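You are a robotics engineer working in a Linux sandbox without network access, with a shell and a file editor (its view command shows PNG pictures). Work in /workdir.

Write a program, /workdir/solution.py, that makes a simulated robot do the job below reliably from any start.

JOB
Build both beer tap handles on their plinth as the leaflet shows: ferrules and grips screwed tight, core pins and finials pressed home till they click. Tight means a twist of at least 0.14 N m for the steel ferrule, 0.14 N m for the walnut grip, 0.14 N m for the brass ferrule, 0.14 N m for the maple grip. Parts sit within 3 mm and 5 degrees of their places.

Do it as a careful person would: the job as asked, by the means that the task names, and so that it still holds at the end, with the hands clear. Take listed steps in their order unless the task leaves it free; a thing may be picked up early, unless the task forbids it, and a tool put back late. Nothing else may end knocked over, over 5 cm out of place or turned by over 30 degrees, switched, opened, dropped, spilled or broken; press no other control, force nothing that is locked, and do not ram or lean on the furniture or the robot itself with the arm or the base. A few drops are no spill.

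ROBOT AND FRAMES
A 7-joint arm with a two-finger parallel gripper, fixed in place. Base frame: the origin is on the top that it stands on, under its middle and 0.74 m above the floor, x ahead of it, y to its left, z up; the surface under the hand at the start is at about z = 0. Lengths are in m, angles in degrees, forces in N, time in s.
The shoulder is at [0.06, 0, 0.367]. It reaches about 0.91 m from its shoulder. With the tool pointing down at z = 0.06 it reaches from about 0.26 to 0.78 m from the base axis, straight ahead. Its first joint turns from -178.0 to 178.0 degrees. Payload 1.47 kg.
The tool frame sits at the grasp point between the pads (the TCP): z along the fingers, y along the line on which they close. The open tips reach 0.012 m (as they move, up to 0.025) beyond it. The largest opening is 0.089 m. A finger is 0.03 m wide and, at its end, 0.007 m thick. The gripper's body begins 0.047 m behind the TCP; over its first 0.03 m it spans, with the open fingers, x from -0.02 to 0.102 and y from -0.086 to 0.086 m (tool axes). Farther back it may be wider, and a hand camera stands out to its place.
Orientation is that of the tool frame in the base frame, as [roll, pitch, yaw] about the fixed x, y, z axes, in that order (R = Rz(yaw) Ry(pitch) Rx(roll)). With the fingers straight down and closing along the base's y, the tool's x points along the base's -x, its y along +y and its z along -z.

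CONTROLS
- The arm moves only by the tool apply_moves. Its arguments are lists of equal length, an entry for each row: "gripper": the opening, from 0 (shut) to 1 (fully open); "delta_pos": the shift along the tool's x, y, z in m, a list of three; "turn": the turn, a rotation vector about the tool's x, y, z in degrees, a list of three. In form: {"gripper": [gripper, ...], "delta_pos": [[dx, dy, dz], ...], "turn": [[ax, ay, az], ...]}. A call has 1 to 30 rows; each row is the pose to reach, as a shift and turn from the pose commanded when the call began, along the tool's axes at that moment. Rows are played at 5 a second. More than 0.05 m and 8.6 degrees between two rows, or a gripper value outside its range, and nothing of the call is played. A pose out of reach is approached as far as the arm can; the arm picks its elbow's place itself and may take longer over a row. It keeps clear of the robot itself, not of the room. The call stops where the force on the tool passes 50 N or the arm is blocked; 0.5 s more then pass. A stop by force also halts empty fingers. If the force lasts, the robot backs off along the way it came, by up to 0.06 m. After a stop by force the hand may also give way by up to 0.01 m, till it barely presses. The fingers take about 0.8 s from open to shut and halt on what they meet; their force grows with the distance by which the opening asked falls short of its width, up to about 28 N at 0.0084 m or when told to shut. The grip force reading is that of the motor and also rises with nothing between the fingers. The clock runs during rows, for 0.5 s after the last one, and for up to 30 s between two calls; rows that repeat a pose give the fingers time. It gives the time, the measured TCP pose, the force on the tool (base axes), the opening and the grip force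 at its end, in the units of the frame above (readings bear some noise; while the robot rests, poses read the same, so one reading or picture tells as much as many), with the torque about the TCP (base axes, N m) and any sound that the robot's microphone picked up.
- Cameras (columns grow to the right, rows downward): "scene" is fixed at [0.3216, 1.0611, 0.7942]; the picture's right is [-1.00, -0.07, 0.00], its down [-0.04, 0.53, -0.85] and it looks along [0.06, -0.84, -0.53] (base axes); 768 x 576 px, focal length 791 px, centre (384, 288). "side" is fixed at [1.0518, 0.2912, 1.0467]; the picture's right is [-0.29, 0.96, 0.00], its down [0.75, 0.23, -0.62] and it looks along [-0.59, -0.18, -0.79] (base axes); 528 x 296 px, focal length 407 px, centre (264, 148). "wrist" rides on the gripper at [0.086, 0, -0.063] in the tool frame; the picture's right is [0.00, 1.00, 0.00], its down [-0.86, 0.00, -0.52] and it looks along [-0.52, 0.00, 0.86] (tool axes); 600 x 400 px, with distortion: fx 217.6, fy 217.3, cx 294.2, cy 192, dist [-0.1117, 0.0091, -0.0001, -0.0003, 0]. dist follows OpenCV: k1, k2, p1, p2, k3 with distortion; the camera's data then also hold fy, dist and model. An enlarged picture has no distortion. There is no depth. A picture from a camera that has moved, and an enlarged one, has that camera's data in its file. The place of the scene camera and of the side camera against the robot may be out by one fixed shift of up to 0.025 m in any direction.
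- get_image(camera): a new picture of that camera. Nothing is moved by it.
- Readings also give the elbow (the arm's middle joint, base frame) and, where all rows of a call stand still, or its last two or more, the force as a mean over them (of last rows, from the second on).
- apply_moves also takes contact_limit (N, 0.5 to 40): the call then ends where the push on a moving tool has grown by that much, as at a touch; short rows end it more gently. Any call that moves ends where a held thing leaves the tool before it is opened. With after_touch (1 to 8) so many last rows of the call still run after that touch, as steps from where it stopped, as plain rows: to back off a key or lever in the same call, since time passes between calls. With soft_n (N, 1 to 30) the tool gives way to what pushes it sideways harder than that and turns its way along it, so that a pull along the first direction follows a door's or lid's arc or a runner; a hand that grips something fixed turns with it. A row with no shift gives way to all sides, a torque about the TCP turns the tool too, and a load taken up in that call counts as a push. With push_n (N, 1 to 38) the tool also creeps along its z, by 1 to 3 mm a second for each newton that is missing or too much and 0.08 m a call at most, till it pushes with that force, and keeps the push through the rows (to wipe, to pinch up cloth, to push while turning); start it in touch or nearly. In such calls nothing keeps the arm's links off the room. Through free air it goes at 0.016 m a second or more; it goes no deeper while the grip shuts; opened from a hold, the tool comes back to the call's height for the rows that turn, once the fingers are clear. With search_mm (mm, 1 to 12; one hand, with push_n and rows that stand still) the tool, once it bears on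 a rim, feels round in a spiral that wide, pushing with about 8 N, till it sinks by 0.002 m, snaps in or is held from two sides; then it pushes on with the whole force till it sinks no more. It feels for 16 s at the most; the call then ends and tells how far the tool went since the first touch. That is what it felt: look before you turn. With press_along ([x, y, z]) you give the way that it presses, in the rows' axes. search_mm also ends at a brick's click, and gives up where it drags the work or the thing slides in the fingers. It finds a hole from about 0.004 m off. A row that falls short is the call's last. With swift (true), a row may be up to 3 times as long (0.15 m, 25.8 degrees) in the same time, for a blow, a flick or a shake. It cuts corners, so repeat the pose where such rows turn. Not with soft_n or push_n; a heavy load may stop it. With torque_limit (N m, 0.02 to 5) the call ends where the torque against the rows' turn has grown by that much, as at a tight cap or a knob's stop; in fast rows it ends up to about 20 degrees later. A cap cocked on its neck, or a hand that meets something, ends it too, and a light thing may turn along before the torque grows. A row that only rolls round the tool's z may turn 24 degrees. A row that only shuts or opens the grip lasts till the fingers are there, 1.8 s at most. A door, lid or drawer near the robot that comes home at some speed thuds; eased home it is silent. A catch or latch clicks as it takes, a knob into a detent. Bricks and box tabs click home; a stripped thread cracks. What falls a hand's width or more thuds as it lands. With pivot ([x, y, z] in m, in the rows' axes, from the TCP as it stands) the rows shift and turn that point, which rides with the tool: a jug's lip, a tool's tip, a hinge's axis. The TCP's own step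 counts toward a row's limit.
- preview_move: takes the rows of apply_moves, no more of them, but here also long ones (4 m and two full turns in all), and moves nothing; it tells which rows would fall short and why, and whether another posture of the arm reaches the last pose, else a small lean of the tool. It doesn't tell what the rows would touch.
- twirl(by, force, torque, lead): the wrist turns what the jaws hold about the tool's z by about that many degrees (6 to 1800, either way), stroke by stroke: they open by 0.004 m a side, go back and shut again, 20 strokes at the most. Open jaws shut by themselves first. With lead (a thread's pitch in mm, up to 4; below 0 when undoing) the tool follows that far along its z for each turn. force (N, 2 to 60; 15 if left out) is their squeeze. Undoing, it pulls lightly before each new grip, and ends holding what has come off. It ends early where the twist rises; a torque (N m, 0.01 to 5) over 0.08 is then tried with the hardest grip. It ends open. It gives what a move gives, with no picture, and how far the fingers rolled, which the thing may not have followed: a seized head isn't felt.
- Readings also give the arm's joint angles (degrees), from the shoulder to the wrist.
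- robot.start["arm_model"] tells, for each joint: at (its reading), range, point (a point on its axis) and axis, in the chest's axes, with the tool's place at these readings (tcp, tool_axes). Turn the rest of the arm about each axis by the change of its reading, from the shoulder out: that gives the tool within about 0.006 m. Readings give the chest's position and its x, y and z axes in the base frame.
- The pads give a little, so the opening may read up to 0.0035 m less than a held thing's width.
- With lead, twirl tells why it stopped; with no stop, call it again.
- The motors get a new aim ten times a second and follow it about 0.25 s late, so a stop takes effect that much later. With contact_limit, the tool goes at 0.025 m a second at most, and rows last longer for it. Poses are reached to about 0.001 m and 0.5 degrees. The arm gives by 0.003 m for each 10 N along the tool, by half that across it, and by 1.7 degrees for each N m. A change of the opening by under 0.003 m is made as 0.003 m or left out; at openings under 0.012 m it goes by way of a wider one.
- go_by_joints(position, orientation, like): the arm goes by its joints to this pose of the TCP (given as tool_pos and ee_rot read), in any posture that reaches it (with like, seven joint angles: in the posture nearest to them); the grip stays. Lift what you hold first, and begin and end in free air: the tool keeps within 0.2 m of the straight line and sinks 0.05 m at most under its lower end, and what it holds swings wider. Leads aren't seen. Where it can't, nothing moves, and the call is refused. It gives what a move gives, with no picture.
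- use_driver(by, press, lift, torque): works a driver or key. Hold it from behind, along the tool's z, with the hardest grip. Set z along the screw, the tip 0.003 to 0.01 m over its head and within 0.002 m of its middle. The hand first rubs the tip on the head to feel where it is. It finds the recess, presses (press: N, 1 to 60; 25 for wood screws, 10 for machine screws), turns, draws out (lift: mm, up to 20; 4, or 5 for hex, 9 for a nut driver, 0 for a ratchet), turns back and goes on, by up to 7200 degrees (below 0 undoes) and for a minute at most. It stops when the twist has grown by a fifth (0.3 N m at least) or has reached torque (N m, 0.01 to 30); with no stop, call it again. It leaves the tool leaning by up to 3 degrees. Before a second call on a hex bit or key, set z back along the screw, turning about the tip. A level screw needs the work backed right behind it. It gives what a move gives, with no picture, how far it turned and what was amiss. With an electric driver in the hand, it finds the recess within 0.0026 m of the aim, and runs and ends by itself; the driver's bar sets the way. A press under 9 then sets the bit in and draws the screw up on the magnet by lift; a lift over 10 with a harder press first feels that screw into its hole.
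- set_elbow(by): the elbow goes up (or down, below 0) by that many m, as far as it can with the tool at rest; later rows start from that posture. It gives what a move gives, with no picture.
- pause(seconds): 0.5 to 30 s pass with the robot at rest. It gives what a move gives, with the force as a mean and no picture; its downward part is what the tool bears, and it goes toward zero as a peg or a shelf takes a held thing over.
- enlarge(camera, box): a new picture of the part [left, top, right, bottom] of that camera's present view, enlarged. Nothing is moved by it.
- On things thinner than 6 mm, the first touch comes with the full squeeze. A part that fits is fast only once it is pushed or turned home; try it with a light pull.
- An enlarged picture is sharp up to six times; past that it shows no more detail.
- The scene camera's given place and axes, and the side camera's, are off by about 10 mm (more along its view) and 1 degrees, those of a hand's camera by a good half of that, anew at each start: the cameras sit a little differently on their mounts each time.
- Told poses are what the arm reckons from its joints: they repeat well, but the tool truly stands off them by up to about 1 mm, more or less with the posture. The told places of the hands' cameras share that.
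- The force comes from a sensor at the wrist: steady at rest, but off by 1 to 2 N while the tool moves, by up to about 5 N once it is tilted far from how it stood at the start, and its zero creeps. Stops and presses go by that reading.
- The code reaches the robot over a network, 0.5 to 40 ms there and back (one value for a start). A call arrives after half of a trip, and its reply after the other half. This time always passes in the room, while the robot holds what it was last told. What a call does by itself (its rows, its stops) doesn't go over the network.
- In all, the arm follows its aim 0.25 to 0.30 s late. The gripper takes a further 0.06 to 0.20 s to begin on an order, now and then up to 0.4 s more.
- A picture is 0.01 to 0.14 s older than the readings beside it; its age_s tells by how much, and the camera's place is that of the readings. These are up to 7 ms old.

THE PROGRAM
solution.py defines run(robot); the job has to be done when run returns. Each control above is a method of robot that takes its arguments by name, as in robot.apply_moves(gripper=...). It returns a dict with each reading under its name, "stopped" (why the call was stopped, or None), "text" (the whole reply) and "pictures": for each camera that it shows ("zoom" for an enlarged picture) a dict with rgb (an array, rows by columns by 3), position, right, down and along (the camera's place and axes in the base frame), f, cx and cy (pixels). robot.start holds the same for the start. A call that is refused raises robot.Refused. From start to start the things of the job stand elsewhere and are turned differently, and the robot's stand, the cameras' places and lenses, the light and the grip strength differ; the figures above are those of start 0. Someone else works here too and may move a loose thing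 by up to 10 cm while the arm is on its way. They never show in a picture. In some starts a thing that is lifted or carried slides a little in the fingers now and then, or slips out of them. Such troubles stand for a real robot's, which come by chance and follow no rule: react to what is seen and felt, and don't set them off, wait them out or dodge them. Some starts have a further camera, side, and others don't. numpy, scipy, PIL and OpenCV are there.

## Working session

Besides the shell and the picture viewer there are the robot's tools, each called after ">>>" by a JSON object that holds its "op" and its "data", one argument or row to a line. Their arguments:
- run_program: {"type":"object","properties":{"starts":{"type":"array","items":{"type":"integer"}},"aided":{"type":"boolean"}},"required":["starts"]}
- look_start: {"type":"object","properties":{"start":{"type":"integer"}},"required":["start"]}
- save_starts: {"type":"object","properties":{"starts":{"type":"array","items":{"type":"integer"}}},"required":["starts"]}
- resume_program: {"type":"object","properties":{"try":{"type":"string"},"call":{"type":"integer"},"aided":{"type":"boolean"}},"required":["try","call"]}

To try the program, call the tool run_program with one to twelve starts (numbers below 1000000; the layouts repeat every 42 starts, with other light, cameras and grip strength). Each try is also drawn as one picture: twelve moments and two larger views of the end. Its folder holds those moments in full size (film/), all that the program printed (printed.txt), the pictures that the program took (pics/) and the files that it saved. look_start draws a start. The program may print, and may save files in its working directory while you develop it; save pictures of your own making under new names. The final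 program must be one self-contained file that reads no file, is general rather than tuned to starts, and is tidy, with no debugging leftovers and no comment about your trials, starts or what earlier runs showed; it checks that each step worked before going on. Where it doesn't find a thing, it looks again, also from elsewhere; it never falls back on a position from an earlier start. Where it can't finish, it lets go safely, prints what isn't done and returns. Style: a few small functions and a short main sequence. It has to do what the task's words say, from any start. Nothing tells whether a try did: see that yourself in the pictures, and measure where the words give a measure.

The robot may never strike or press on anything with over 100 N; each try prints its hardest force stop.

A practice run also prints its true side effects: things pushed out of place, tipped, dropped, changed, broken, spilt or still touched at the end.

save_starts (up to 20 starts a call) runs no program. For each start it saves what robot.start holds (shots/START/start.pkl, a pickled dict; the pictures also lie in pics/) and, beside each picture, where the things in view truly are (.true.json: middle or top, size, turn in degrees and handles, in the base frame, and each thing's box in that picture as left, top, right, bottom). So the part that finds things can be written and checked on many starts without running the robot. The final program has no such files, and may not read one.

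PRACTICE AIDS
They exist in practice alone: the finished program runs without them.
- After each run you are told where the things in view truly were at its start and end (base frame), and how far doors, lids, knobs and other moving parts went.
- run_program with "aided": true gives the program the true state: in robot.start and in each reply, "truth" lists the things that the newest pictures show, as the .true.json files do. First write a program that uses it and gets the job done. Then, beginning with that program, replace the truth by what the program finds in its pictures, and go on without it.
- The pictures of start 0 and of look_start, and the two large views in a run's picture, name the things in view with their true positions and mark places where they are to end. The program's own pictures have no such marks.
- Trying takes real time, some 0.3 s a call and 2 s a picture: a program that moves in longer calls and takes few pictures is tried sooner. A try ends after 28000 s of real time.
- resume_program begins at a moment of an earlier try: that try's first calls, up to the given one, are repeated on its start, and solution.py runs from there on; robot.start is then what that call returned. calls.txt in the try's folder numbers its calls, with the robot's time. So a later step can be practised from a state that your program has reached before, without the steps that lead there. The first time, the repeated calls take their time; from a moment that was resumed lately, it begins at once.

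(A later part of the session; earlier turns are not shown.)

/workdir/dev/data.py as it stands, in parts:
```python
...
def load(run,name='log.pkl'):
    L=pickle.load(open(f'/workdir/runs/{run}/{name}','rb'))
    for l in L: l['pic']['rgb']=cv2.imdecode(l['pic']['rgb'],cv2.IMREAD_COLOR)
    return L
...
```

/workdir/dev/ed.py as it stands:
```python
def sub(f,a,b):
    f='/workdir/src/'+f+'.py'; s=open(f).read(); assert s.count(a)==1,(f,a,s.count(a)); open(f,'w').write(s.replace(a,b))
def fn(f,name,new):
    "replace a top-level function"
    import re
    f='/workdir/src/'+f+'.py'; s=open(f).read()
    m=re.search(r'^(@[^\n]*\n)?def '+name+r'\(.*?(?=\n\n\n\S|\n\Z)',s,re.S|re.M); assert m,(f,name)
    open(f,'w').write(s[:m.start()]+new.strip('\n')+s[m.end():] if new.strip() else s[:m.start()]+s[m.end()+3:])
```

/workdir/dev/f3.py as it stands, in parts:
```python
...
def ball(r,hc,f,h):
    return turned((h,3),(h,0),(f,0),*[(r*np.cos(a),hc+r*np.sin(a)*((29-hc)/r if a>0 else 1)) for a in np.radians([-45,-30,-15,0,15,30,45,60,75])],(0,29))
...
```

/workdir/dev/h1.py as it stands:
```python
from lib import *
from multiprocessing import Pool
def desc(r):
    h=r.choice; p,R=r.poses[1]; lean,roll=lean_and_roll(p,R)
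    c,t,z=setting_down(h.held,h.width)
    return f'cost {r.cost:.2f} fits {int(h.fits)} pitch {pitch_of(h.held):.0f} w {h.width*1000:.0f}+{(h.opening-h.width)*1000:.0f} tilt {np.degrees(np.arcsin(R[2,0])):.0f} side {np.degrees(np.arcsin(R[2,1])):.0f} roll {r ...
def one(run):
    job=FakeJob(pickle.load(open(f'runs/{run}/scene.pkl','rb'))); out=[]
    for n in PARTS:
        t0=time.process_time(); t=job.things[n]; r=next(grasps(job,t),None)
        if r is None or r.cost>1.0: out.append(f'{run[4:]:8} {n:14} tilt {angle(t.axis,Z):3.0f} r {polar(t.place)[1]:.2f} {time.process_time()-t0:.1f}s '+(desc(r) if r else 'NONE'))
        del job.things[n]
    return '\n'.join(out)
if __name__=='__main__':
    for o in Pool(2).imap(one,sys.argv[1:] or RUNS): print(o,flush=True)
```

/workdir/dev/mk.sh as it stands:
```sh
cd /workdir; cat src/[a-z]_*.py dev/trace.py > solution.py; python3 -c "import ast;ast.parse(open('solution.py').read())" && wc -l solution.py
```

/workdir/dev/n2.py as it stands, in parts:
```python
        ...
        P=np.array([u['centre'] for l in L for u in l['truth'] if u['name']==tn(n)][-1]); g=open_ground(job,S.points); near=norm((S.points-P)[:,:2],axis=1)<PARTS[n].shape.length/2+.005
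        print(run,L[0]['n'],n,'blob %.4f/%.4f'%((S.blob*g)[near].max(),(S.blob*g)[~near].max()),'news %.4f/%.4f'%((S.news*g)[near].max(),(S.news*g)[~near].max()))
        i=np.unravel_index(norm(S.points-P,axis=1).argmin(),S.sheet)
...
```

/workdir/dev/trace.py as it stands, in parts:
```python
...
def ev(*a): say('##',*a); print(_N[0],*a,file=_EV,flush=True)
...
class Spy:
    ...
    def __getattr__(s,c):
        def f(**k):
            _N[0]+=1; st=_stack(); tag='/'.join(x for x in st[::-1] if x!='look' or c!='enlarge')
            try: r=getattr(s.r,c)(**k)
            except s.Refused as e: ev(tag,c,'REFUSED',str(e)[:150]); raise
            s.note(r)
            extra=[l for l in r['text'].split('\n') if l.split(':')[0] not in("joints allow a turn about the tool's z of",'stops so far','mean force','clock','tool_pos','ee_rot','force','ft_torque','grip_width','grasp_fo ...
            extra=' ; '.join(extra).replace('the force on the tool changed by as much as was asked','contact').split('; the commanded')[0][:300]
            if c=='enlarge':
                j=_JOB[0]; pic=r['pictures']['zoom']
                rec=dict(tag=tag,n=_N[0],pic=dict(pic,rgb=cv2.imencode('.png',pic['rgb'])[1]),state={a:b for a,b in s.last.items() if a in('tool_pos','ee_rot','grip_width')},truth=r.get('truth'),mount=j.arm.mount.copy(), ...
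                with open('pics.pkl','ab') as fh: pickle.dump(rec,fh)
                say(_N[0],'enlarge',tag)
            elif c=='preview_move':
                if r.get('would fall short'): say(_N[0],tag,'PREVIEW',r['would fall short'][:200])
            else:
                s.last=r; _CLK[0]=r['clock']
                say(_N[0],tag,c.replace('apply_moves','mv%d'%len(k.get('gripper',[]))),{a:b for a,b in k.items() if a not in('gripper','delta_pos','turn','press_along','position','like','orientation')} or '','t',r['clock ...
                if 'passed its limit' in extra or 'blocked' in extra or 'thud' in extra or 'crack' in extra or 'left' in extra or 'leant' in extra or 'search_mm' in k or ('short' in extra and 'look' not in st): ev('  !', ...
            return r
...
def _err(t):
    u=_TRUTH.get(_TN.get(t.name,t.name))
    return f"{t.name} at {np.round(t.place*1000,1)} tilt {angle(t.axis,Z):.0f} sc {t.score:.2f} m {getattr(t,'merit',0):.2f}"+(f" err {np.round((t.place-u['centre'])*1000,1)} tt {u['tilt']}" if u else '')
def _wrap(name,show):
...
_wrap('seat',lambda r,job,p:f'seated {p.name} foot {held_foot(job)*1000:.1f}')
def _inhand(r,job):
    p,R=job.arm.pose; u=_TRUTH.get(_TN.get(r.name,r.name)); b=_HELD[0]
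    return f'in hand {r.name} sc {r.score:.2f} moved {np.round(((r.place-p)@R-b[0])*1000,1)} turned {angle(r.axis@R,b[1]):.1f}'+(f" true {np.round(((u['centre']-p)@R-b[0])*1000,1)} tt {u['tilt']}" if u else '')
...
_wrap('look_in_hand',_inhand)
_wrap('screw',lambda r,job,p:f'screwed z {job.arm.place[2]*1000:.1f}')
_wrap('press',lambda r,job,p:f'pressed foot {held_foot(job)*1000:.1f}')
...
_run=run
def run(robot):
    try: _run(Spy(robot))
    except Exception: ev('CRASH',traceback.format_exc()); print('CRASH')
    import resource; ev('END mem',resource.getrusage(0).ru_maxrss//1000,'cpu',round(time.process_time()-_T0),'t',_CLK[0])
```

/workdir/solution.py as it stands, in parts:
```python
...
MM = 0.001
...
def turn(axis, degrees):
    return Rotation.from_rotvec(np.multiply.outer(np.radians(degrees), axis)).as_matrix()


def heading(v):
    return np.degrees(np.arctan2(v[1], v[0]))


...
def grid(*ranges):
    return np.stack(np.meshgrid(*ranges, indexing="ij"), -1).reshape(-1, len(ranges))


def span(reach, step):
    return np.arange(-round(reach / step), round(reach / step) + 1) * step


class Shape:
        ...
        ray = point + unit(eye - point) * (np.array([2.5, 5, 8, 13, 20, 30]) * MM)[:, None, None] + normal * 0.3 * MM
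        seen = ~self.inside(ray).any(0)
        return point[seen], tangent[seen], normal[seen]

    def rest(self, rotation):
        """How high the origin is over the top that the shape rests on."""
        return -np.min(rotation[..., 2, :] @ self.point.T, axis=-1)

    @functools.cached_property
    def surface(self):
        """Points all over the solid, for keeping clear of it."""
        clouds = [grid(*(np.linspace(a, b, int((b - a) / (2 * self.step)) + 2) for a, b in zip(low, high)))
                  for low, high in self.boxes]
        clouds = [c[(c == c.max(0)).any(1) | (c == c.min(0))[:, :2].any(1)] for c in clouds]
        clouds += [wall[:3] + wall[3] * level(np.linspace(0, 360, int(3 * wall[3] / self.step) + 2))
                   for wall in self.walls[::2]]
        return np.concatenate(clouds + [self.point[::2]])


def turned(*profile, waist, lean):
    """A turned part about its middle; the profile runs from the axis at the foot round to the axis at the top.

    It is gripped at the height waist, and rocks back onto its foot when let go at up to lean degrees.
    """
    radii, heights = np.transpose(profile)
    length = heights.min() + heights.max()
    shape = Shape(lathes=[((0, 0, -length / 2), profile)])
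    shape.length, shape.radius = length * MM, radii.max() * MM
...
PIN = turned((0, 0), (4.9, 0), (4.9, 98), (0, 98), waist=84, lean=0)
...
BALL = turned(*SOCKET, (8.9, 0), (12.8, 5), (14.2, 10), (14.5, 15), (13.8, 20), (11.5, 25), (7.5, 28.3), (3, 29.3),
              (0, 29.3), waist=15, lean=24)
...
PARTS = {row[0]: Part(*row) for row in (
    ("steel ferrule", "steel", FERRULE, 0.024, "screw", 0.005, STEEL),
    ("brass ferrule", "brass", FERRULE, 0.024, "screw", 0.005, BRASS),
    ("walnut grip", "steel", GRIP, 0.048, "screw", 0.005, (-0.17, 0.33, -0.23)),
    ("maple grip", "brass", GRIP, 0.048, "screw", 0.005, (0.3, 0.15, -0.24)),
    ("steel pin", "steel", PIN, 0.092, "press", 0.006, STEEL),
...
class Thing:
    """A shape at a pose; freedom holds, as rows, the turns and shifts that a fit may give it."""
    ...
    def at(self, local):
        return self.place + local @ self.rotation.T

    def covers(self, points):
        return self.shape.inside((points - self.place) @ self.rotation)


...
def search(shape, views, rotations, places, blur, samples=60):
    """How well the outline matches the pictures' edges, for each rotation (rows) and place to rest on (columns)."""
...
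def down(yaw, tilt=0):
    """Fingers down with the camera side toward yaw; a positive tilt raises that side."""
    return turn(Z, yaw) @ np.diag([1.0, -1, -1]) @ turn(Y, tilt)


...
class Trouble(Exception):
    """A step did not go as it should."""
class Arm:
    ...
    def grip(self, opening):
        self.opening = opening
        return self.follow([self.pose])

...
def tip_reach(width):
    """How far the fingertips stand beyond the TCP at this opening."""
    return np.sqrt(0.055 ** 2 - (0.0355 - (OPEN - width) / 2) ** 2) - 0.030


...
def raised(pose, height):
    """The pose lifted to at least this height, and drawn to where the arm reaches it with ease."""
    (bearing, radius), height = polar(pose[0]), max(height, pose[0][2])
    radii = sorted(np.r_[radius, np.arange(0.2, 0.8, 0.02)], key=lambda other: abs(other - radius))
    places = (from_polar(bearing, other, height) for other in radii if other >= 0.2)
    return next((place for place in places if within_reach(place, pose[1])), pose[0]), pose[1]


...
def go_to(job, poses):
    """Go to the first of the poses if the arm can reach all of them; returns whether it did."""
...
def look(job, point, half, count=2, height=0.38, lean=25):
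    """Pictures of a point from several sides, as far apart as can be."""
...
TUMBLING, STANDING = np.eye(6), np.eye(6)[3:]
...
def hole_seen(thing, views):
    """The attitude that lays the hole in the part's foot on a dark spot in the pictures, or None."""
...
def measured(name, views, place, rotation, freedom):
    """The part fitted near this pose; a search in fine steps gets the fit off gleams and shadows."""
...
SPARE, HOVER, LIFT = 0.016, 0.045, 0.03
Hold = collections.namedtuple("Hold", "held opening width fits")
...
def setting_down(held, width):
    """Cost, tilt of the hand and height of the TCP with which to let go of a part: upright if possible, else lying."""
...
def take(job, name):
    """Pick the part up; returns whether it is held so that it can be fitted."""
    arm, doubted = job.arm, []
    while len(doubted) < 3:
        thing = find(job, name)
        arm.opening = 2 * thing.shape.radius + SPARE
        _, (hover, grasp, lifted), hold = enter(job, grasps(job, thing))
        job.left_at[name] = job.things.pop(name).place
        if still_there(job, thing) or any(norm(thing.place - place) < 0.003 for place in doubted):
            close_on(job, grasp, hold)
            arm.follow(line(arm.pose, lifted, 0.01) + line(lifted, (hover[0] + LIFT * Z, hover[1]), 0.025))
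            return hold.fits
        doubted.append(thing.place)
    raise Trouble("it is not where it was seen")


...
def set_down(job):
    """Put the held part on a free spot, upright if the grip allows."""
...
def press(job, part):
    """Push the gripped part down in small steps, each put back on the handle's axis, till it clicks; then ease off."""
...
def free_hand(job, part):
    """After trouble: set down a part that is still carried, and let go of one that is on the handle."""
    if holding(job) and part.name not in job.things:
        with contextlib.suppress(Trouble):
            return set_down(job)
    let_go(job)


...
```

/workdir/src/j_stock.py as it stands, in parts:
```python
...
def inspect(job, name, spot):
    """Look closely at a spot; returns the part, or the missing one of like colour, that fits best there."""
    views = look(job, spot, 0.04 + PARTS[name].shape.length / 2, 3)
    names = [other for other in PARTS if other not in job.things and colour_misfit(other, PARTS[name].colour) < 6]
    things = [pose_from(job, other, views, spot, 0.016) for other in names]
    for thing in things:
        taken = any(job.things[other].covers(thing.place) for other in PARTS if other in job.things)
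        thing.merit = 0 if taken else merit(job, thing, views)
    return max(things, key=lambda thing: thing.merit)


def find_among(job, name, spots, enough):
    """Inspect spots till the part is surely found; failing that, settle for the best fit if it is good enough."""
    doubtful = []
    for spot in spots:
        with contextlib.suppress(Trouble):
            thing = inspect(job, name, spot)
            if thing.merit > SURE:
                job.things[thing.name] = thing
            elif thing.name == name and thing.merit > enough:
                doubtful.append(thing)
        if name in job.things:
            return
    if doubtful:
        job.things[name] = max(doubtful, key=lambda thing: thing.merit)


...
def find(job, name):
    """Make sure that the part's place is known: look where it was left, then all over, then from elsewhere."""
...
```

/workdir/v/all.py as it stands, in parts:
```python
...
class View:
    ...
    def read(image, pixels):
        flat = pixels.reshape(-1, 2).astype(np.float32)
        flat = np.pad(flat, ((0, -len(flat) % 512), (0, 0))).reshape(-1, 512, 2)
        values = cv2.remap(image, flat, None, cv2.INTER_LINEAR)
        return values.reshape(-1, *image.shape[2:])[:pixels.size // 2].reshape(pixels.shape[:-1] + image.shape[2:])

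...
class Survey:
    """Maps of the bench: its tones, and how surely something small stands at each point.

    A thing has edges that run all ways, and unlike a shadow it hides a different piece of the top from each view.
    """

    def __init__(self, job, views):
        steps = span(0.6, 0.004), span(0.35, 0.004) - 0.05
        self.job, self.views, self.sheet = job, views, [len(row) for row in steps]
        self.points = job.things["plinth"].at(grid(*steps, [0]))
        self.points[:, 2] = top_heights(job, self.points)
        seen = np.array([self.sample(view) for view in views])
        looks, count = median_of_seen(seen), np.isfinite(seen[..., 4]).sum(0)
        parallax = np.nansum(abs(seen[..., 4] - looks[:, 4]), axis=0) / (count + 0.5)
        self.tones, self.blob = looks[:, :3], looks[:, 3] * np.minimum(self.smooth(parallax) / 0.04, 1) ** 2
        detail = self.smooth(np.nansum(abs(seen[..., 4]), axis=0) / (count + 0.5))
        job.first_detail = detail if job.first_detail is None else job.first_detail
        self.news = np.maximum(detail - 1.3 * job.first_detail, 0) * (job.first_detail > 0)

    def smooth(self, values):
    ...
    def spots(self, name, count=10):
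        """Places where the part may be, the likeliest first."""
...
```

View /workdir/v/a.png

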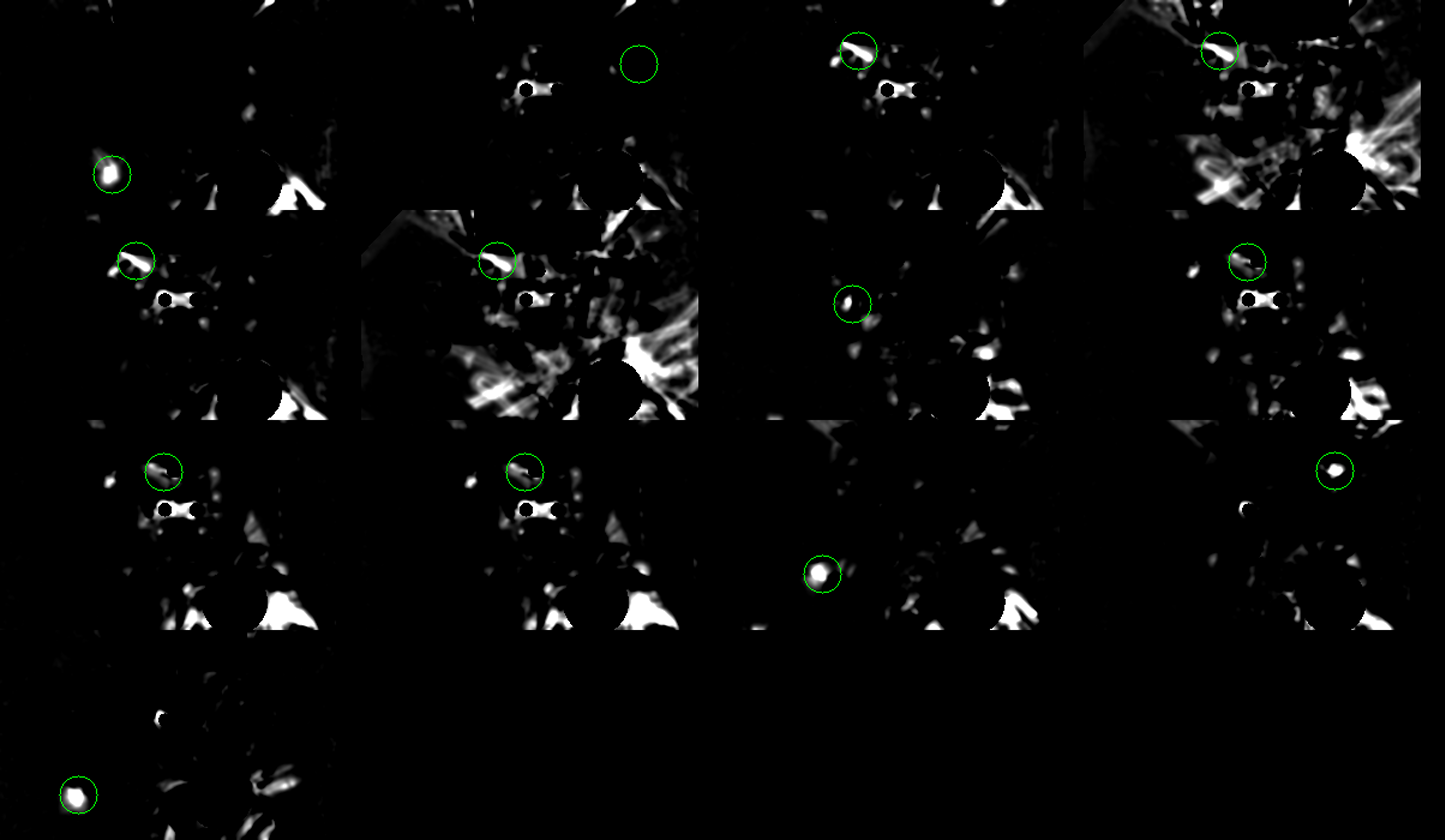

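```bash
cd /workdir && python3 - <<'E'
import sys; sys.path.insert(0,'dev')
from ed import *
sub('i_parts','''        self.news = np.maximum(detail - 1.3 * job.first_detail, 0) * (job.first_detail > 0)
''','''        self.blob *= 1 + np.clip((detail - 1.3 * job.first_detail) / 0.015, 0, 3)
''')
sub('i_parts','''a different piece of the top from each view.
''','''a different piece of the top from each view.
    Places with more detail than at the first survey count more, since something has come to lie there.
''')
s=open('dev/n2.py').read()
a=s.index("        print(run,L[0]")
s=s[:a]+'''        job.grey=L[0]['grey']; t=time.time()
        print(run,L[0]['n'],n,[int(norm((p-P)[:2])*1000) for p in S.spots(n)],round(time.time()-t,1),flush=True)
'''
open('dev/n2.py','w').write(s)
E
export OMP_NUM_THREADS=1 OPENBLAS_NUM_THREADS=1; python3 dev/n2.py 022_start9 022_start6 > v/o1 & python3 dev/n2.py 022_start15 022_start1 >v/o2; wait; cat v/o1 v/o2
```

```text
022_start9 193 steel ferrule [2, 306, 697, 680, 694, 583, 680, 29, 356, 582] 1.1
022_start9 438 maple grip [2, 417, 383, 381, 383, 288, 406, 575, 507, 555] 5.4
022_start9 611 steel pin [3, 3, 6, 309, 152, 735, 477, 757, 477, 622] 12.3
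022_start9 704 steel pin [40, 3, 294, 261, 3, 63, 405, 828, 464, 594] 15.8
022_start9 813 steel pin [3, 2, 6, 306, 760, 738, 858, 623, 734, 682] 13.8
022_start9 905 steel pin [43, 3, 302, 6, 405, 64, 408, 602, 797, 483] 18.9
022_start6 282 brass ferrule [0] 0.2
022_start15 195 steel ferrule [0, 49, 673, 608, 611, 200, 470, 362, 583, 463] 1.7
022_start15 547 steel pin [1, 2, 3, 655, 442, 708, 653, 547, 548, 280] 12.4
022_start15 665 steel pin [0, 2, 2, 569, 743, 520, 554, 712, 554, 440] 7.6
022_start15 781 steel pin [0, 2, 3, 569, 520, 528, 684, 750, 542, 629] 7.5
022_start1 222 steel ferrule [2, 19, 8, 14, 609, 290, 309, 717, 718, 671] 0.8
022_start1 383 brass ferrule [3, 2] 0.5
```

```bash
cd /workdir && python3 - <<'E'
import sys; sys.path.insert(0,'dev')
from ed import *
fn('k_grasp','holds','''
@functools.cache
def holds(name, upright):
    """For each attitude of the part in the hand, the ways to hold it so, with their costs."""
    shape, found = PARTS[name].shape, []
    grips = [(down(0, pitch).T, 2 * shape.radius, shape.waist, pitch) for pitch in np.arange(-180, 180, 7.5)]
    grips.append((down(0, 90).T, 2 * shape.radius, 0, 90) if shape is PIN else (turn(X, 90), shape.length, 0, 90))
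    for attitude, width, waist, pitch in grips:
        fits = -15 <= pitch < 90 if shape is PIN else upright and -15 <= pitch <= 30
        ways = []
        for aside, deep in grid(span(0.008, 0.004), [0.013, 0.009, 0.006, 0.003]):
            place = np.array([aside, 0, tip_reach(width) - deep]) - waist * attitude[:, 2]
            held = Thing(name, shape, place, attitude)
            if held.at(shape.point)[:, 2].min() > -0.033:
                cost = (abs(pitch) / 30 if fits else 1 + setting_down(held, width)[0]) + 50 * abs(aside) + 0.003 / deep
                ways += [(cost + 30 * (SPARE - spare), Hold(held, width + spare, width, fits)) for spare in (SPARE, 0.008)]
        found.append((attitude, ways))
    return found
''')
sub('k_grasp','''        thing = find(job, name)
''','''        thing = find(job, name)
        if thing.shape is BALL:
            thing = job.things[name] = turned_ball(job, thing)
''')
sub('j_stock','''        taken = any(job.things[other].covers(thing.place) for other in PARTS if other in job.things)
''','''        taken = any(job.things[other].covers(thing.place) for other in PARTS if other in job.things)
        taken |= job.things["leaflet foot"].covers(thing.place * [1, 1, 0] + MM * Z)
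''')
s=open('src/j_stock.py').read()
s=s.replace('''def find_among(''','''def turned_ball(job, ball):
    """A ball may lie with its hole to one side, which shows only from low down."""
    views = look(job, ball.place, 0.03, 5, 0.25, 38)
    rotation = hole_seen(ball, views)
    return ball if rotation is None else measured(ball.name, views, ball.place, rotation, TUMBLING)


def find_among(''')
open('src/j_stock.py','w').write(s)
t=open('dev/trace.py').read()
a=t.index('def _inhand'); b=t.index("_wrap('screw'")
t=t[:a]+'''_wrap('turned_ball',lambda r,job,b:f'ball axis {np.round(r.axis,2)} heading {heading(r.axis):.0f} '+_err(r)+f" yaw {_TRUTH.get(r.name,{}).get('yaw')}")
'''+t[b:]
t=t.replace("'aim',","'turned_ball',")
t=t.replace("except s.Refused as e: ev(tag,c,'REFUSED',str(e)[:150]); raise","except s.Refused as e: (say if c=='go_by_joints' else ev)(tag,c,'REFUSED',str(e)[:150]); raise")
t=t.replace('''    try: _run(Spy(robot))
''','''    _mode=_MODES.get(str(robot.start['tool_pos']))
    if _mode: ev('MODE',_mode); exec('_'+_mode)
    try: _run(Spy(robot))
''')
t+='''
_MODES={}#MODES
def _ball():
    def m(job,part):
        if part.name!='steel finial': return
        rng=np.random.default_rng(1)
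        for k in range(14):
            try:
                fits=take(job,part.name)
                sd=setting_down
                if fits:
                    t=rng.choice([35,50,65,65]); globals()['setting_down']=lambda h,w:(0,t,0.019); ev('tilting',t)
                try: set_down(job)
                finally: globals()['setting_down']=sd
            except Trouble as e: free_hand(job,part)
    globals()['mount']=m
def _drop(*names):
    eh=enter_handle; left=list(names)
    def e(job,part,held,feet):
        if job.held is not None and part.name in left:
            left.remove(part.name); a=job.arm; rng=np.random.default_rng(len(left)+_N[0])
            go_to(job,[raised((a.place+rng.uniform(.1,.7)*(job.studs[part.handle]-a.place)*[1,1,0],a.rotation),.17 if part.shape is not PIN else .23)])
            ev('DROPPING',part.name,a.place); a.grip(a.width+.01); a.grip(0); raise Trouble('dropped on purpose')
        return eh(job,part,held,feet)
    globals()['enter_handle']=e
'''
open('dev/trace.py','w').write(t)
open('dev/mk.py','w').write('''import sys,glob,pickle,ast
modes={str(pickle.load(open(f'/workdir/shots/{a.split("=")[0]}/start.pkl','rb'))['tool_pos']):a.split('=',1)[1] for a in sys.argv[1:]}
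s=''.join(open(f).read() for f in sorted(glob.glob('/workdir/src/[a-z]_*.py')))+open('/workdir/dev/trace.py').read().replace('{}#MODES',repr(modes))
ast.parse(s); open('/workdir/solution.py','w').write(s); print(len(s.split('\\n')),modes)
''')
open('dev/ev.py','w').write('''import sys,glob,re
"anomalies of a batch"
for f in sorted(glob.glob(f'/workdir/runs/{sys.argv[1]}_start*/events.txt'),key=lambda f:int(re.search(r'start(\\d+)',f)[1])):
    if sys.argv[2:] and re.search(r'start(\\d+)',f)[1] not in sys.argv[2:]: continue
    L=open(f).read().split('\\n'); print('==',f.split('/')[-2],'done',sum(' DONE ' in l for l in L),'grasps',sum(' grasp ' in l for l in L),'searches',sum(' search ' in l for l in L),L[-2][:60]); k=0
    for l in L:
        l=re.sub(r'; hardest press[^;]*','',re.sub(r' +',' ',l))
        m=re.search(r'on handle off \\[(.*?)\\].* m (\\S+)',l)
        odd=m and (max(abs(float(x)) for x in m[1].split())>1.6 or float(m[2])<.5)
        m=re.search(r'inspect.* tilt (\\d+) .* m (\\S+) err \\[(.*?)\\] tt (\\d+)',l)
        odd=odd or m and float(m[2])>.4 and (max(abs(float(x)) for x in m[3].split())>3.5 or min(abs(int(m[1])-int(m[4])),abs(180-int(m[1])-int(m[4])))>12) and 'finial:' not in l
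        if odd or re.search(r'TROUBLE|NOT|CRASH|Error|MODE|DROP|! (?!seat apply_moves search)|missing \\[.+\\]|REFUSED|File ',l):
            k+=1
            if k<=int(__import__('os').environ.get('N',14)): print('  ',l[:175])
    if k>14: print('   ...',k)
''')
E
python3 dev/mk.py '0=ball()' '7=ball()' "9=drop('steel pin','brass pin','steel finial')"; export OMP_NUM_THREADS=1 OPENBLAS_NUM_THREADS=1; python3 dev/h1.py 016_start0 016_start13 016_start21 016_start28 2>&1 | cut -c1-170
```

```text
1556 {'[0.4168, 0.0687, 0.328]': 'ball()', '[0.4096, 0.3428, 0.3545]': 'ball()', '[0.4714, 0.0125, 0.3538]': "drop('steel pin','brass pin','steel finial')"}
start0   steel ferrule  tilt  89 r 0.34 9.9s cost 8.02 fits 0 pitch 180 w 37+8 tilt -6 side -1 roll -169 place [-8.  0. 18.] down: c 4.00 t 0.0 z 31
start0   brass ferrule  tilt  90 r 0.34 1.0s cost 3.18 fits 0 pitch 82 w 26+16 tilt -7 side 0 roll 35 place [-4.  0. 18.] down: c 1.12 t 65.0 z 32
start0   walnut grip    tilt  85 r 0.20 0.4s cost 2.00 fits 0 pitch 60 w 34+16 tilt -25 side 0 roll 46 place [-16.   0.  28.] down: c 0.36 t 60.0 z 59
start0   maple grip     tilt  84 r 0.27 1.7s cost 3.13 fits 0 pitch 53 w 34+8 tilt -31 side 0 roll 106 place [-15.   0.  30.] down: c 0.28 t 52.5 z 61
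start0   black collar   tilt   0 r 0.35 3.1s cost 1.04 fits 1 pitch 0 w 36+16 tilt 0 side 0 roll -43 place [ 0.  0. 25.]
start0   white collar   tilt   0 r 0.46 3.2s cost 1.01 fits 1 pitch 0 w 32+16 tilt 0 side 0 roll -0 place [ 0.  0. 26.]
start0   blue collar    tilt   0 r 0.27 3.7s cost 1.03 fits 1 pitch 0 w 32+16 tilt 0 side 0 roll -3 place [ 0.  0. 23.]
start0   steel finial   tilt 179 r 0.60 0.8s cost 6.17 fits 0 pitch 165 w 29+16 tilt -14 side -0 roll 4 place [-4.  0. 18.] down: c 4.44 t 65.0 z 26
start13  steel ferrule  tilt  90 r 0.37 2.3s cost 3.85 fits 0 pitch 75 w 26+8 tilt -15 side 0 roll 30 place [ 0.  0. 21.] down: c 0.65 t 65.0 z 29
start13  brass ferrule  tilt  89 r 0.27 0.9s cost 3.45 fits 0 pitch 75 w 26+16 tilt -14 side 0 roll 159 place [ 4.  0. 21.] down: c 0.87 t 60.0 z 28
start13  walnut grip    tilt 104 r 0.51 1.9s cost 6.10 fits 0 pitch -98 w 34+16 tilt 6 side -0 roll 161 place [19.  0. 16.] down: c 4.01 t -7.5 z 35
start13  maple grip     tilt  85 r 0.35 4.4s cost 6.26 fits 0 pitch 180 w 62+16 tilt -6 side -5 roll 153 place [ 4.  0. 14.] down: c 4.00 t 0.0 z 31
start13  red collar     tilt  47 r 0.58 0.6s cost 1.86 fits 0 pitch 22 w 36+16 tilt -23 side -9 roll 46 place [-2.  0. 22.] down: c 0.08 t 15.0 z 30
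start13  white collar   tilt   0 r 0.15 2.1s cost 1.85 fits 1 pitch -15 w 32+16 tilt -15 side 0 roll -5 place [ 5.  0. 25.]
start13  blue collar    tilt  37 r 0.32 1.8s cost 2.42 fits 0 pitch 45 w 32+16 tilt 8 side 0 roll -69 place [-11.   0.  18.] down: c 0.32 t 30.0 z 31
start13  brass finial   tilt   0 r 0.40 1.7s cost 1.04 fits 1 pitch 0 w 28+16 tilt 0 side 0 roll 43 place [ 0.  0. 16.]
start21  steel ferrule  tilt  90 r 0.35 0.3s cost 3.54 fits 0 pitch 82 w 26+16 tilt -7 side 0 roll 179 place [ 0.  0. 18.] down: c 1.12 t 65.0 z 29
start21  brass ferrule  tilt  90 r 0.53 0.1s cost 2.46 fits 0 pitch 75 w 26+16 tilt -15 side 0 roll 4 place [ 0.  0. 18.] down: c 0.65 t 65.0 z 27
start21  walnut grip    tilt  85 r 0.40 0.6s cost 2.79 fits 0 pitch 68 w 34+16 tilt -18 side 0 roll 90 place [-18.   0.  26.] down: c 0.60 t 65.0 z 58
start21  maple grip     tilt  85 r 0.50 0.6s cost 2.72 fits 0 pitch 68 w 34+16 tilt -17 side -12 roll -27 place [-14.   0.  26.] down: c 0.60 t 65.0 z 55
start21  barrel         tilt  86 r 0.14 0.2s cost 1.81 fits 0 pitch -120 w 40+16 tilt -26 side -0 roll 40 place [ 0.  0. 15.] down: c 0.36 t 57.5 z 30
start21  blue collar    tilt  47 r 0.61 0.7s cost 2.32 fits 0 pitch 60 w 32+16 tilt 13 side 0 roll 76 place [-11.   0.  18.] down: c 0.44 t 45.0 z 30
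start21  brass finial   tilt   0 r 0.73 2.1s cost 2.61 fits 1 pitch 15 w 28+16 tilt 15 side 0 roll 34 place [-6.  0. 16.]
start28  steel ferrule  tilt  90 r 0.37 1.8s cost 4.26 fits 0 pitch 82 w 26+16 tilt -7 side 12 roll 18 place [ 4.  0. 21.] down: c 1.12 t 65.0 z 26
start28  brass ferrule  tilt  90 r 0.54 0.3s cost 2.90 fits 0 pitch -38 w 26+16 tilt 53 side -0 roll -21 place [-11.   0.  15.] down: c 0.56 t -22.5 z 31
start28  walnut grip    tilt  89 r 0.41 1.4s cost 5.46 fits 0 pitch -90 w 34+16 tilt -1 side -0 roll 80 place [19.  0. 15.] down: c 4.00 t 0.0 z 32
start28  maple grip     tilt  85 r 0.43 4.2s cost 6.69 fits 0 pitch 180 w 62+8 tilt 6 side -5 roll -132 place [-8.  0. 14.] down: c 4.00 t 0.0 z 31
start28  black collar   tilt  47 r 0.33 1.1s cost 2.27 fits 0 pitch -15 w 36+16 tilt 32 side -0 roll -61 place [ 1.  0. 25.] down: c 0.02 t -12.5 z 31
start28  steel finial   tilt   0 r 0.15 0.2s cost 1.03 fits 1 pitch -15 w 29+16 tilt -15 side 0 roll 4 place [ 0.  0. 19.]
start28  brass finial   tilt   0 r 0.32 2.6s cost 1.33 fits 1 pitch 0 w 28+16 tilt 0 side 0 roll 4 place [ 0.  0. 16.]
```

>>> {"op": "run_program", "data": {
  "starts": [0,7,9,6,13,15,14],
  "aided": true
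}}

```text
start 0: the program ran to its end; ended at 834 s after 598 calls; force stops 0; side effects: none; picture: runs/023_start0/film.png
truly, at the start (base frame, m): red collar middle [0.396, 0.242, 0.006], turned 134.0 degrees; white collar middle [0.504, 0.098, 0.019], turned -33.0 degrees; wooden barrel middle [0.348, -0.181, 0.021], turned -93.0 degrees; black collar middle [0.205, -0.311, 0.02], turned -133.0 degrees; blue collar middle [0.252, -0.19, 0.02], turned -158.0 degrees; wooden hop cone middle [0.279, -0.059, 0.021], turned -153.0 degrees; steel ferrule middle [0.392, 0.052, 0.013], turned -90.0 degrees; walnut grip middle [0.257, 0.018, 0.016], turned 155.0 degrees; steel core pin middle [0.568, -0.017, 0.063], turned 40.0 degrees; steel finial middle [0.659, 0.071, 0.015], turned 7.0 degrees; brass ferrule middle [0.293, -0.244, 0.027], turned -12.0 degrees; maple grip middle [0.175, -0.243, 0.029], turned -133.0 degrees; brass core pin middle [0.245, -0.273, 0.063], turned 43.0 degrees; brass finial middle [0.098, -0.298, 0.016], turned -176.0 degrees; barrel handle rack middle [0.504, 0.057, 0.02], turned -140.0 degrees
truly, at the end (base frame, m): red collar middle [0.396, 0.242, 0.006], turned 134.0 degrees; white collar middle [0.504, 0.098, 0.019], turned -33.0 degrees; wooden barrel middle [0.348, -0.181, 0.021], turned -93.0 degrees; black collar middle [0.205, -0.311, 0.02], turned -133.0 degrees; blue collar middle [0.252, -0.19, 0.02], turned -158.0 degrees; wooden hop cone middle [0.279, -0.059, 0.021], turned -153.0 degrees; steel ferrule middle [0.392, 0.052, 0.013], turned -90.0 degrees; walnut grip middle [0.257, 0.018, 0.016], turned 155.0 degrees; steel core pin middle [0.568, -0.017, 0.063], turned 40.0 degrees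; steel finial middle [0.45, 0.397, 0.015], turned 158.0 degrees; brass ferrule middle [0.293, -0.244, 0.027], turned -12.0 degrees; maple grip middle [0.175, -0.243, 0.029], turned -133.0 degrees; brass core pin middle [0.245, -0.273, 0.063], turned 43.0 degrees; brass finial middle [0.098, -0.298, 0.016], turned -176.0 degrees
Both tap handles are built.

start 7: the program ran to its end; ended at 899 s after 718 calls; force stops 0; side effects: none; picture: runs/023_start7/film.png
truly, at the start (base frame, m): red collar middle [0.481, 0.414, 0.006], turned -153.0 degrees; white collar middle [0.124, 0.487, 0.02], turned -10.0 degrees; wooden barrel middle [0.227, 0.282, 0.021], turned -69.0 degrees; black collar middle [0.218, -0.172, 0.006], turned -79.0 degrees; blue collar middle [0.207, 0.086, 0.006], turned -75.0 degrees; wooden hop cone middle [0.188, 0.161, 0.021], turned -118.0 degrees; steel ferrule middle [0.14, 0.283, 0.013], turned 48.0 degrees; walnut grip middle [0.206, 0.375, 0.03], turned 161.0 degrees; steel core pin middle [0.318, 0.4, 0.063], turned 71.0 degrees; steel finial middle [0.26, 0.558, 0.015], turned -46.0 degrees; brass ferrule middle [0.36, -0.148, 0.013], turned -107.0 degrees; maple grip middle [0.362, 0.08, 0.015], turned 11.0 degrees; brass core pin middle [0.4, -0.045, 0.063], turned 90.0 degrees; brass finial middle [0.29, 0.066, 0.019], turned -106.0 degrees; tap handle leaflet middle [0.565, 0.129, 0.133], turned -85.0 degrees; barrel handle rack middle [0.225, 0.432, 0.02], turned -109.0 degrees
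truly, at the end (base frame, m): red collar middle [0.481, 0.414, 0.006], turned -153.0 degrees; white collar middle [0.128, 0.486, 0.02], turned -15.0 degrees; wooden barrel middle [0.227, 0.282, 0.021], turned -69.0 degrees; black collar middle [0.218, -0.172, 0.006], turned -79.0 degrees; blue collar middle [0.207, 0.086, 0.006], turned -75.0 degrees; wooden hop cone middle [0.188, 0.161, 0.021], turned -118.0 degrees; steel ferrule middle [0.14, 0.283, 0.013], turned 48.0 degrees; walnut grip middle [0.207, 0.378, 0.03], turned 95.0 degrees; steel core pin middle [0.318, 0.4, 0.063], turned 71.0 degrees; steel finial middle [0.008, 0.45, 0.015], turned 21.0 degrees; brass ferrule middle [0.36, -0.148, 0.013], turned -107.0 degrees; maple grip middle [0.362, 0.08, 0.015], turned 11.0 degrees; brass core pin middle [0.4, -0.045, 0.063], turned 90.0 degrees; brass finial middle [0.29, 0.066, 0.019], turned -106.0 degrees; barrel handle rack middle [0.225, 0.432, 0.02], turned -109.0 degrees
Both tap handles are built.

start 9: the program ran to its end; ended at 2185 s after 1488 calls; force stops 0; side effects: none; picture: runs/023_start9/film.png
truly, at the start (base frame, m): red collar middle [0.622, 0.19, 0.006], turned 120.0 degrees; white collar middle [0.523, 0.136, 0.02], turned -128.0 degrees; wooden barrel middle [0.367, 0.117, 0.021], turned -123.0 degrees; black collar middle [0.275, -0.218, 0.019], turned -142.0 degrees; blue collar middle [0.454, -0.116, 0.006], turned -14.0 degrees; wooden hop cone middle [0.407, -0.199, 0.021], turned -60.0 degrees; steel ferrule middle [0.301, 0.132, 0.013], turned 9.0 degrees; walnut grip middle [0.314, 0.007, 0.016], turned 40.0 degrees; steel core pin middle [0.605, 0.039, 0.063], turned 45.0 degrees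; steel finial middle [0.504, 0.276, 0.015], turned -56.0 degrees; brass ferrule middle [0.087, -0.261, 0.013], turned 48.0 degrees; maple grip middle [0.213, -0.343, 0.016], turned 178.0 degrees; brass core pin middle [0.287, -0.289, 0.063], turned 36.0 degrees; brass finial middle [0.262, 0.016, 0.016], turned 116.0 degrees; barrel handle rack middle [0.535, 0.108, 0.02], turned -135.0 degrees; tap handle leaflet middle [0.578, -0.231, 0.133], turned -133.0 degrees
truly, at the end (base frame, m): red collar middle [0.622, 0.19, 0.006], turned 120.0 degrees; white collar middle [0.523, 0.136, 0.02], turned -128.0 degrees; wooden barrel middle [0.367, 0.117, 0.021], turned -123.0 degrees; black collar middle [0.275, -0.218, 0.019], turned -142.0 degrees; blue collar middle [0.454, -0.116, 0.006], turned -14.0 degrees; wooden hop cone middle [0.407, -0.199, 0.021], turned -60.0 degrees; steel ferrule middle [0.416, -0.018, 0.043], turned -155.0 degrees; walnut grip middle [0.314, 0.007, 0.016], turned 40.0 degrees; steel core pin middle [0.605, 0.039, 0.063], turned 45.0 degrees; steel finial middle [0.504, 0.276, 0.015], turned -56.0 degrees; brass ferrule middle [0.767, 0.461, 0.013], turned -64.0 degrees; maple grip middle [0.213, -0.343, 0.016], turned 178.0 degrees; brass core pin middle [0.287, -0.289, 0.063], turned 36.0 degrees; brass finial middle [0.262, 0.016, 0.016], turned 116.0 degrees; tap handle leaflet middle [0.578, -0.231, 0.133], turned -133.0 degrees; barrel handle rack middle [0.535, 0.108, 0.02], turned -135.0 degrees
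steel ferrule: it slipped; trying again
steel ferrule: it slipped; trying again
brass ferrule: no way to get the hand there; trying again
brass ferrule: it slipped; trying again
brass ferrule: it was not found; trying again
brass ferrule: it was not found; trying again
brass ferrule: it was not found; trying again
brass ferrule: it was not found; trying again
brass ferrule: no way to get the hand there; trying again
brass ferrule: it was not found; trying again
Stopped: the brass ferrule could not be fitted. Not done: brass ferrule, walnut grip, maple grip, steel pin, brass pin, red collar, black collar, barrel, hop cone, white collar, blue collar, steel finial, brass finial

start 6: the program ran to its end; ended at 568 s after 341 calls; force stops 0; side effects: none; picture: runs/023_start6/film.png
truly, at the start (base frame, m): red collar middle [0.385, -0.022, 0.006], turned -61.0 degrees; white collar middle [0.261, 0.03, 0.006], turned -47.0 degrees; wooden barrel middle [0.511, 0.161, 0.021], turned 113.0 degrees; black collar middle [0.092, -0.305, 0.019], turned 112.0 degrees; blue collar middle [0.337, -0.11, 0.006], turned -41.0 degrees; wooden hop cone middle [0.253, -0.226, 0.021], turned 7.0 degrees; steel ferrule middle [0.233, 0.114, 0.013], turned -33.0 degrees; walnut grip middle [0.542, 0.022, 0.016], turned -51.0 degrees; steel core pin middle [0.482, 0.055, 0.063], turned 46.0 degrees; steel finial middle [0.498, -0.025, 0.015], turned 131.0 degrees; brass ferrule middle [0.191, -0.016, 0.013], turned -41.0 degrees; maple grip middle [0.395, -0.126, 0.016], turned -8.0 degrees; brass core pin middle [0.157, -0.321, 0.063], turned 40.0 degrees; brass finial middle [0.123, -0.359, 0.03], turned 9.0 degrees; barrel handle rack middle [0.411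, 0.122, 0.02], turned -134.0 degrees
truly, at the end (base frame, m): red collar middle [0.385, -0.022, 0.006], turned -61.0 degrees; white collar middle [0.261, 0.03, 0.006], turned -47.0 degrees; wooden barrel middle [0.511, 0.161, 0.021], turned 113.0 degrees; black collar middle [0.092, -0.305, 0.019], turned 112.0 degrees; blue collar middle [0.337, -0.11, 0.006], turned -41.0 degrees; wooden hop cone middle [0.253, -0.226, 0.021], turned 7.0 degrees; steel ferrule middle [0.31, -0.053, 0.043], turned -158.0 degrees; walnut grip middle [0.542, 0.022, 0.016], turned -51.0 degrees; steel core pin middle [0.482, 0.055, 0.063], turned 46.0 degrees; steel finial middle [0.498, -0.025, 0.015], turned 131.0 degrees; brass ferrule middle [0.237, -0.127, 0.048], turned 78.0 degrees; maple grip middle [0.395, -0.126, 0.016], turned -8.0 degrees; brass core pin middle [0.157, -0.321, 0.063], turned 40.0 degrees; brass finial middle [0.123, -0.359, 0.03], turned 9.0 degrees; hop handle rack middle [0.094, -0.246, 0.02], turned -140.0 degrees
brass ferrule: no way to get the hand there; trying again
brass ferrule: no way to get the hand there; trying again
brass ferrule: no way to get the hand there; trying again
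brass ferrule: no way to get the hand there; trying again
brass ferrule: no way to get the hand there; trying again
brass ferrule: no way to get the hand there; trying again
brass ferrule: no way to get the hand there; trying again
brass ferrule: no way to get the hand there; trying again
Stopped: the brass ferrule could not be fitted. Not done: brass ferrule, walnut grip, maple grip, steel pin, brass pin, red collar, black collar, barrel, hop cone, white collar, blue collar, steel finial, brass finial

start 13: the program ran to its end; ended at 1539 s after 837 calls; force stops 0; side effects: none; picture: runs/023_start13/film.png
truly, at the start (base frame, m): red collar middle [0.637, 0.054, 0.016], turned 103.0 degrees; white collar middle [0.211, 0.014, 0.006], turned -99.0 degrees; wooden barrel middle [0.535, 0.097, 0.035], turned 167.0 degrees; black collar middle [0.295, -0.439, 0.006], turned 35.0 degrees; blue collar middle [0.111, -0.318, 0.014], turned -157.0 degrees; wooden hop cone middle [0.249, -0.29, 0.035], turned 105.0 degrees; steel ferrule middle [0.388, 0.173, 0.013], turned 58.0 degrees; walnut grip middle [0.565, -0.058, 0.023], turned -81.0 degrees; steel core pin middle [0.575, 0.009, 0.063], turned 45.0 degrees; steel finial middle [0.318, -0.01, 0.015], turned 178.0 degrees; brass ferrule middle [0.325, 0.062, 0.013], turned 172.0 degrees; maple grip middle [0.371, -0.154, 0.016], turned 121.0 degrees; brass core pin middle [0.204, -0.317, 0.063], turned 31.0 degrees; brass finial middle [0.399, -0.207, 0.016], turned -23.0 degrees; tap handle leaflet middle [0.562, -0.259, 0.133], turned -136.0 degrees; hop handle rack middle [0.154, -0.233, 0.02], turned -149.0 degrees
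truly, at the end (base frame, m): red collar middle [0.381, -0.053, 0.116], turned -7.0 degrees; white collar middle [0.381, -0.053, 0.17], turned -109.0 degrees; wooden barrel middle [0.381, -0.053, 0.143], turned 146.0 degrees; black collar middle [0.307, -0.127, 0.116], turned 74.0 degrees; blue collar middle [0.307, -0.126, 0.17], turned -62.0 degrees; wooden hop cone middle [0.307, -0.127, 0.143], turned -150.0 degrees; steel ferrule middle [0.381, -0.053, 0.043], turned 110.0 degrees; walnut grip middle [0.381, -0.053, 0.079], turned 120.0 degrees; steel core pin middle [0.381, -0.053, 0.141], turned 36.0 degrees; steel finial middle [0.381, -0.053, 0.191], turned 26.0 degrees; brass ferrule middle [0.308, -0.127, 0.043], turned 96.0 degrees; maple grip middle [0.308, -0.127, 0.079], turned 164.0 degrees; brass finial middle [0.306, -0.126, 0.193], turned -72.0 degrees; tap handle leaflet middle [0.562, -0.259, 0.133], turned -136.0 degrees; barrel handle rack middle [0.506, 0.078, 0.02], turned -135.0 degrees
brass finial: it did not click; trying again
Both tap handles are built.

start 15: the program ran to its end; ended at 2039 s after 1165 calls; force stops 0; side effects: none; picture: runs/023_start15/film.png
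truly, at the start (base frame, m): red collar middle [0.06, 0.369, 0.006], turned 168.0 degrees; white collar middle [0.491, 0.44, 0.006], turned -69.0 degrees; wooden barrel middle [0.439, 0.2, 0.021], turned 62.0 degrees; black collar middle [0.207, 0.04, 0.006], turned -44.0 degrees; blue collar middle [0.187, 0.208, 0.006], turned -164.0 degrees; wooden hop cone middle [0.37, 0.126, 0.021], turned -104.0 degrees; steel ferrule middle [0.368, 0.331, 0.013], turned 163.0 degrees; walnut grip middle [0.16, 0.106, 0.016], turned -78.0 degrees; steel core pin middle [0.397, 0.418, 0.063], turned 92.0 degrees; steel finial middle [0.348, 0.536, 0.015], turned 39.0 degrees; brass ferrule middle [0.414, -0.13, 0.027], turned 25.0 degrees; maple grip middle [0.224, 0.168, 0.016], turned -166.0 degrees; brass core pin middle [0.405, -0.075, 0.063], turned 93.0 degrees; brass finial middle [0.457, 0.0, 0.014], turned 92.0 degrees; tap handle leaflet middle [0.576, 0.18, 0.133], turned -90.0 degrees; hop handle rack middle [0.307, -0.081, 0.02], turned -87.0 degrees
truly, at the end (base frame, m): red collar middle [0.307, 0.232, 0.116], turned 119.0 degrees; white collar middle [0.307, 0.232, 0.17], turned -123.0 degrees; wooden barrel middle [0.307, 0.232, 0.143], turned 59.0 degrees; black collar middle [0.307, 0.128, 0.116], turned -25.0 degrees; blue collar middle [0.307, 0.128, 0.17], turned 162.0 degrees; wooden hop cone middle [0.307, 0.128, 0.143], turned -78.0 degrees; steel ferrule middle [0.307, 0.232, 0.043], turned 165.0 degrees; walnut grip middle [0.307, 0.232, 0.079], turned -121.0 degrees; steel core pin middle [0.307, 0.232, 0.141], turned 108.0 degrees; steel finial middle [0.308, 0.232, 0.191], turned 23.0 degrees; brass ferrule middle [0.307, 0.128, 0.043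], turned 177.0 degrees; maple grip middle [0.307, 0.128, 0.079], turned -83.0 degrees; brass finial middle [0.307, 0.127, 0.193], turned 43.0 degrees; tap handle leaflet middle [0.576, 0.18, 0.133], turned -90.0 degrees; hop handle rack middle [0.307, -0.081, 0.02], turned -87.0 degrees
steel ferrule: it slipped; trying again
brass finial: it slipped; trying again
brass finial: the fingers did not get it; trying again
brass finial: it slipped; trying again
Stopped: the brass finial could not be fitted. Not done: brass finial

start 14: the program ran to its end; ended at 872 s after 373 calls; force stops 0; side effects: none; picture: runs/023_start14/film.png
truly, at the start (base frame, m): red collar middle [0.139, 0.283, 0.02], turned 93.0 degrees; white collar middle [0.27, 0.428, 0.006], turned 17.0 degrees; wooden barrel middle [0.23, 0.022, 0.021], turned -104.0 degrees; black collar middle [0.799, 0.211, 0.006], turned -172.0 degrees; blue collar middle [0.398, 0.3, 0.006], turned -110.0 degrees; wooden hop cone middle [0.557, 0.299, 0.021], turned -172.0 degrees; steel ferrule middle [0.329, 0.052, 0.013], turned -85.0 degrees; walnut grip middle [0.284, 0.284, 0.015], turned 111.0 degrees; steel core pin middle [0.181, 0.294, 0.063], turned 177.0 degrees; steel finial middle [0.388, 0.033, 0.015], turned 50.0 degrees; brass ferrule middle [0.381, 0.114, 0.013], turned -33.0 degrees; maple grip middle [0.544, 0.216, 0.019], turned 143.0 degrees; brass core pin middle [0.634, 0.25, 0.063], turned 172.0 degrees; brass finial middle [0.715, 0.277, 0.016], turned -64.0 degrees; hop handle rack middle [0.62, 0.153, 0.02], turned -8.0 degrees
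truly, at the end (base frame, m): red collar middle [0.139, 0.283, 0.02], turned 93.0 degrees; white collar middle [0.27, 0.428, 0.006], turned 17.0 degrees; wooden barrel middle [0.23, 0.022, 0.021], turned -104.0 degrees; black collar middle [0.799, 0.211, 0.006], turned -172.0 degrees; blue collar middle [0.398, 0.3, 0.006], turned -110.0 degrees; wooden hop cone middle [0.557, 0.299, 0.021], turned -172.0 degrees; steel ferrule middle [0.368, 0.207, 0.043], turned 145.0 degrees; walnut grip middle [0.368, 0.207, 0.079], turned 53.0 degrees; steel core pin middle [0.181, 0.294, 0.063], turned 177.0 degrees; steel finial middle [0.388, 0.033, 0.015], turned 50.0 degrees; brass ferrule middle [0.472, 0.207, 0.043], turned 148.0 degrees; maple grip middle [0.544, 0.216, 0.019], turned 143.0 degrees; brass core pin middle [0.634, 0.25, 0.063], turned 172.0 degrees; brass finial middle [0.715, 0.277, 0.016], turned -64.0 degrees; barrel handle rack middle [0.176, 0.197, 0.02], turned -3.0 degrees; tap handle leaflet middle [0.53, 0.459, 0.133], turned 1.0 degrees
maple grip: no way to get the hand there; trying again
maple grip: no way to get the hand there; trying again
maple grip: no way to get the hand there; trying again
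maple grip: no way to get the hand there; trying again
maple grip: no way to get the hand there; trying again
maple grip: no way to get the hand there; trying again
maple grip: no way to get the hand there; trying again
maple grip: no way to get the hand there; trying again
Stopped: the maple grip could not be fitted. Not done: maple grip, steel pin, brass pin, red collar, black collar, barrel, hop cone, white collar, blue collar, steel finial, brass finial
```

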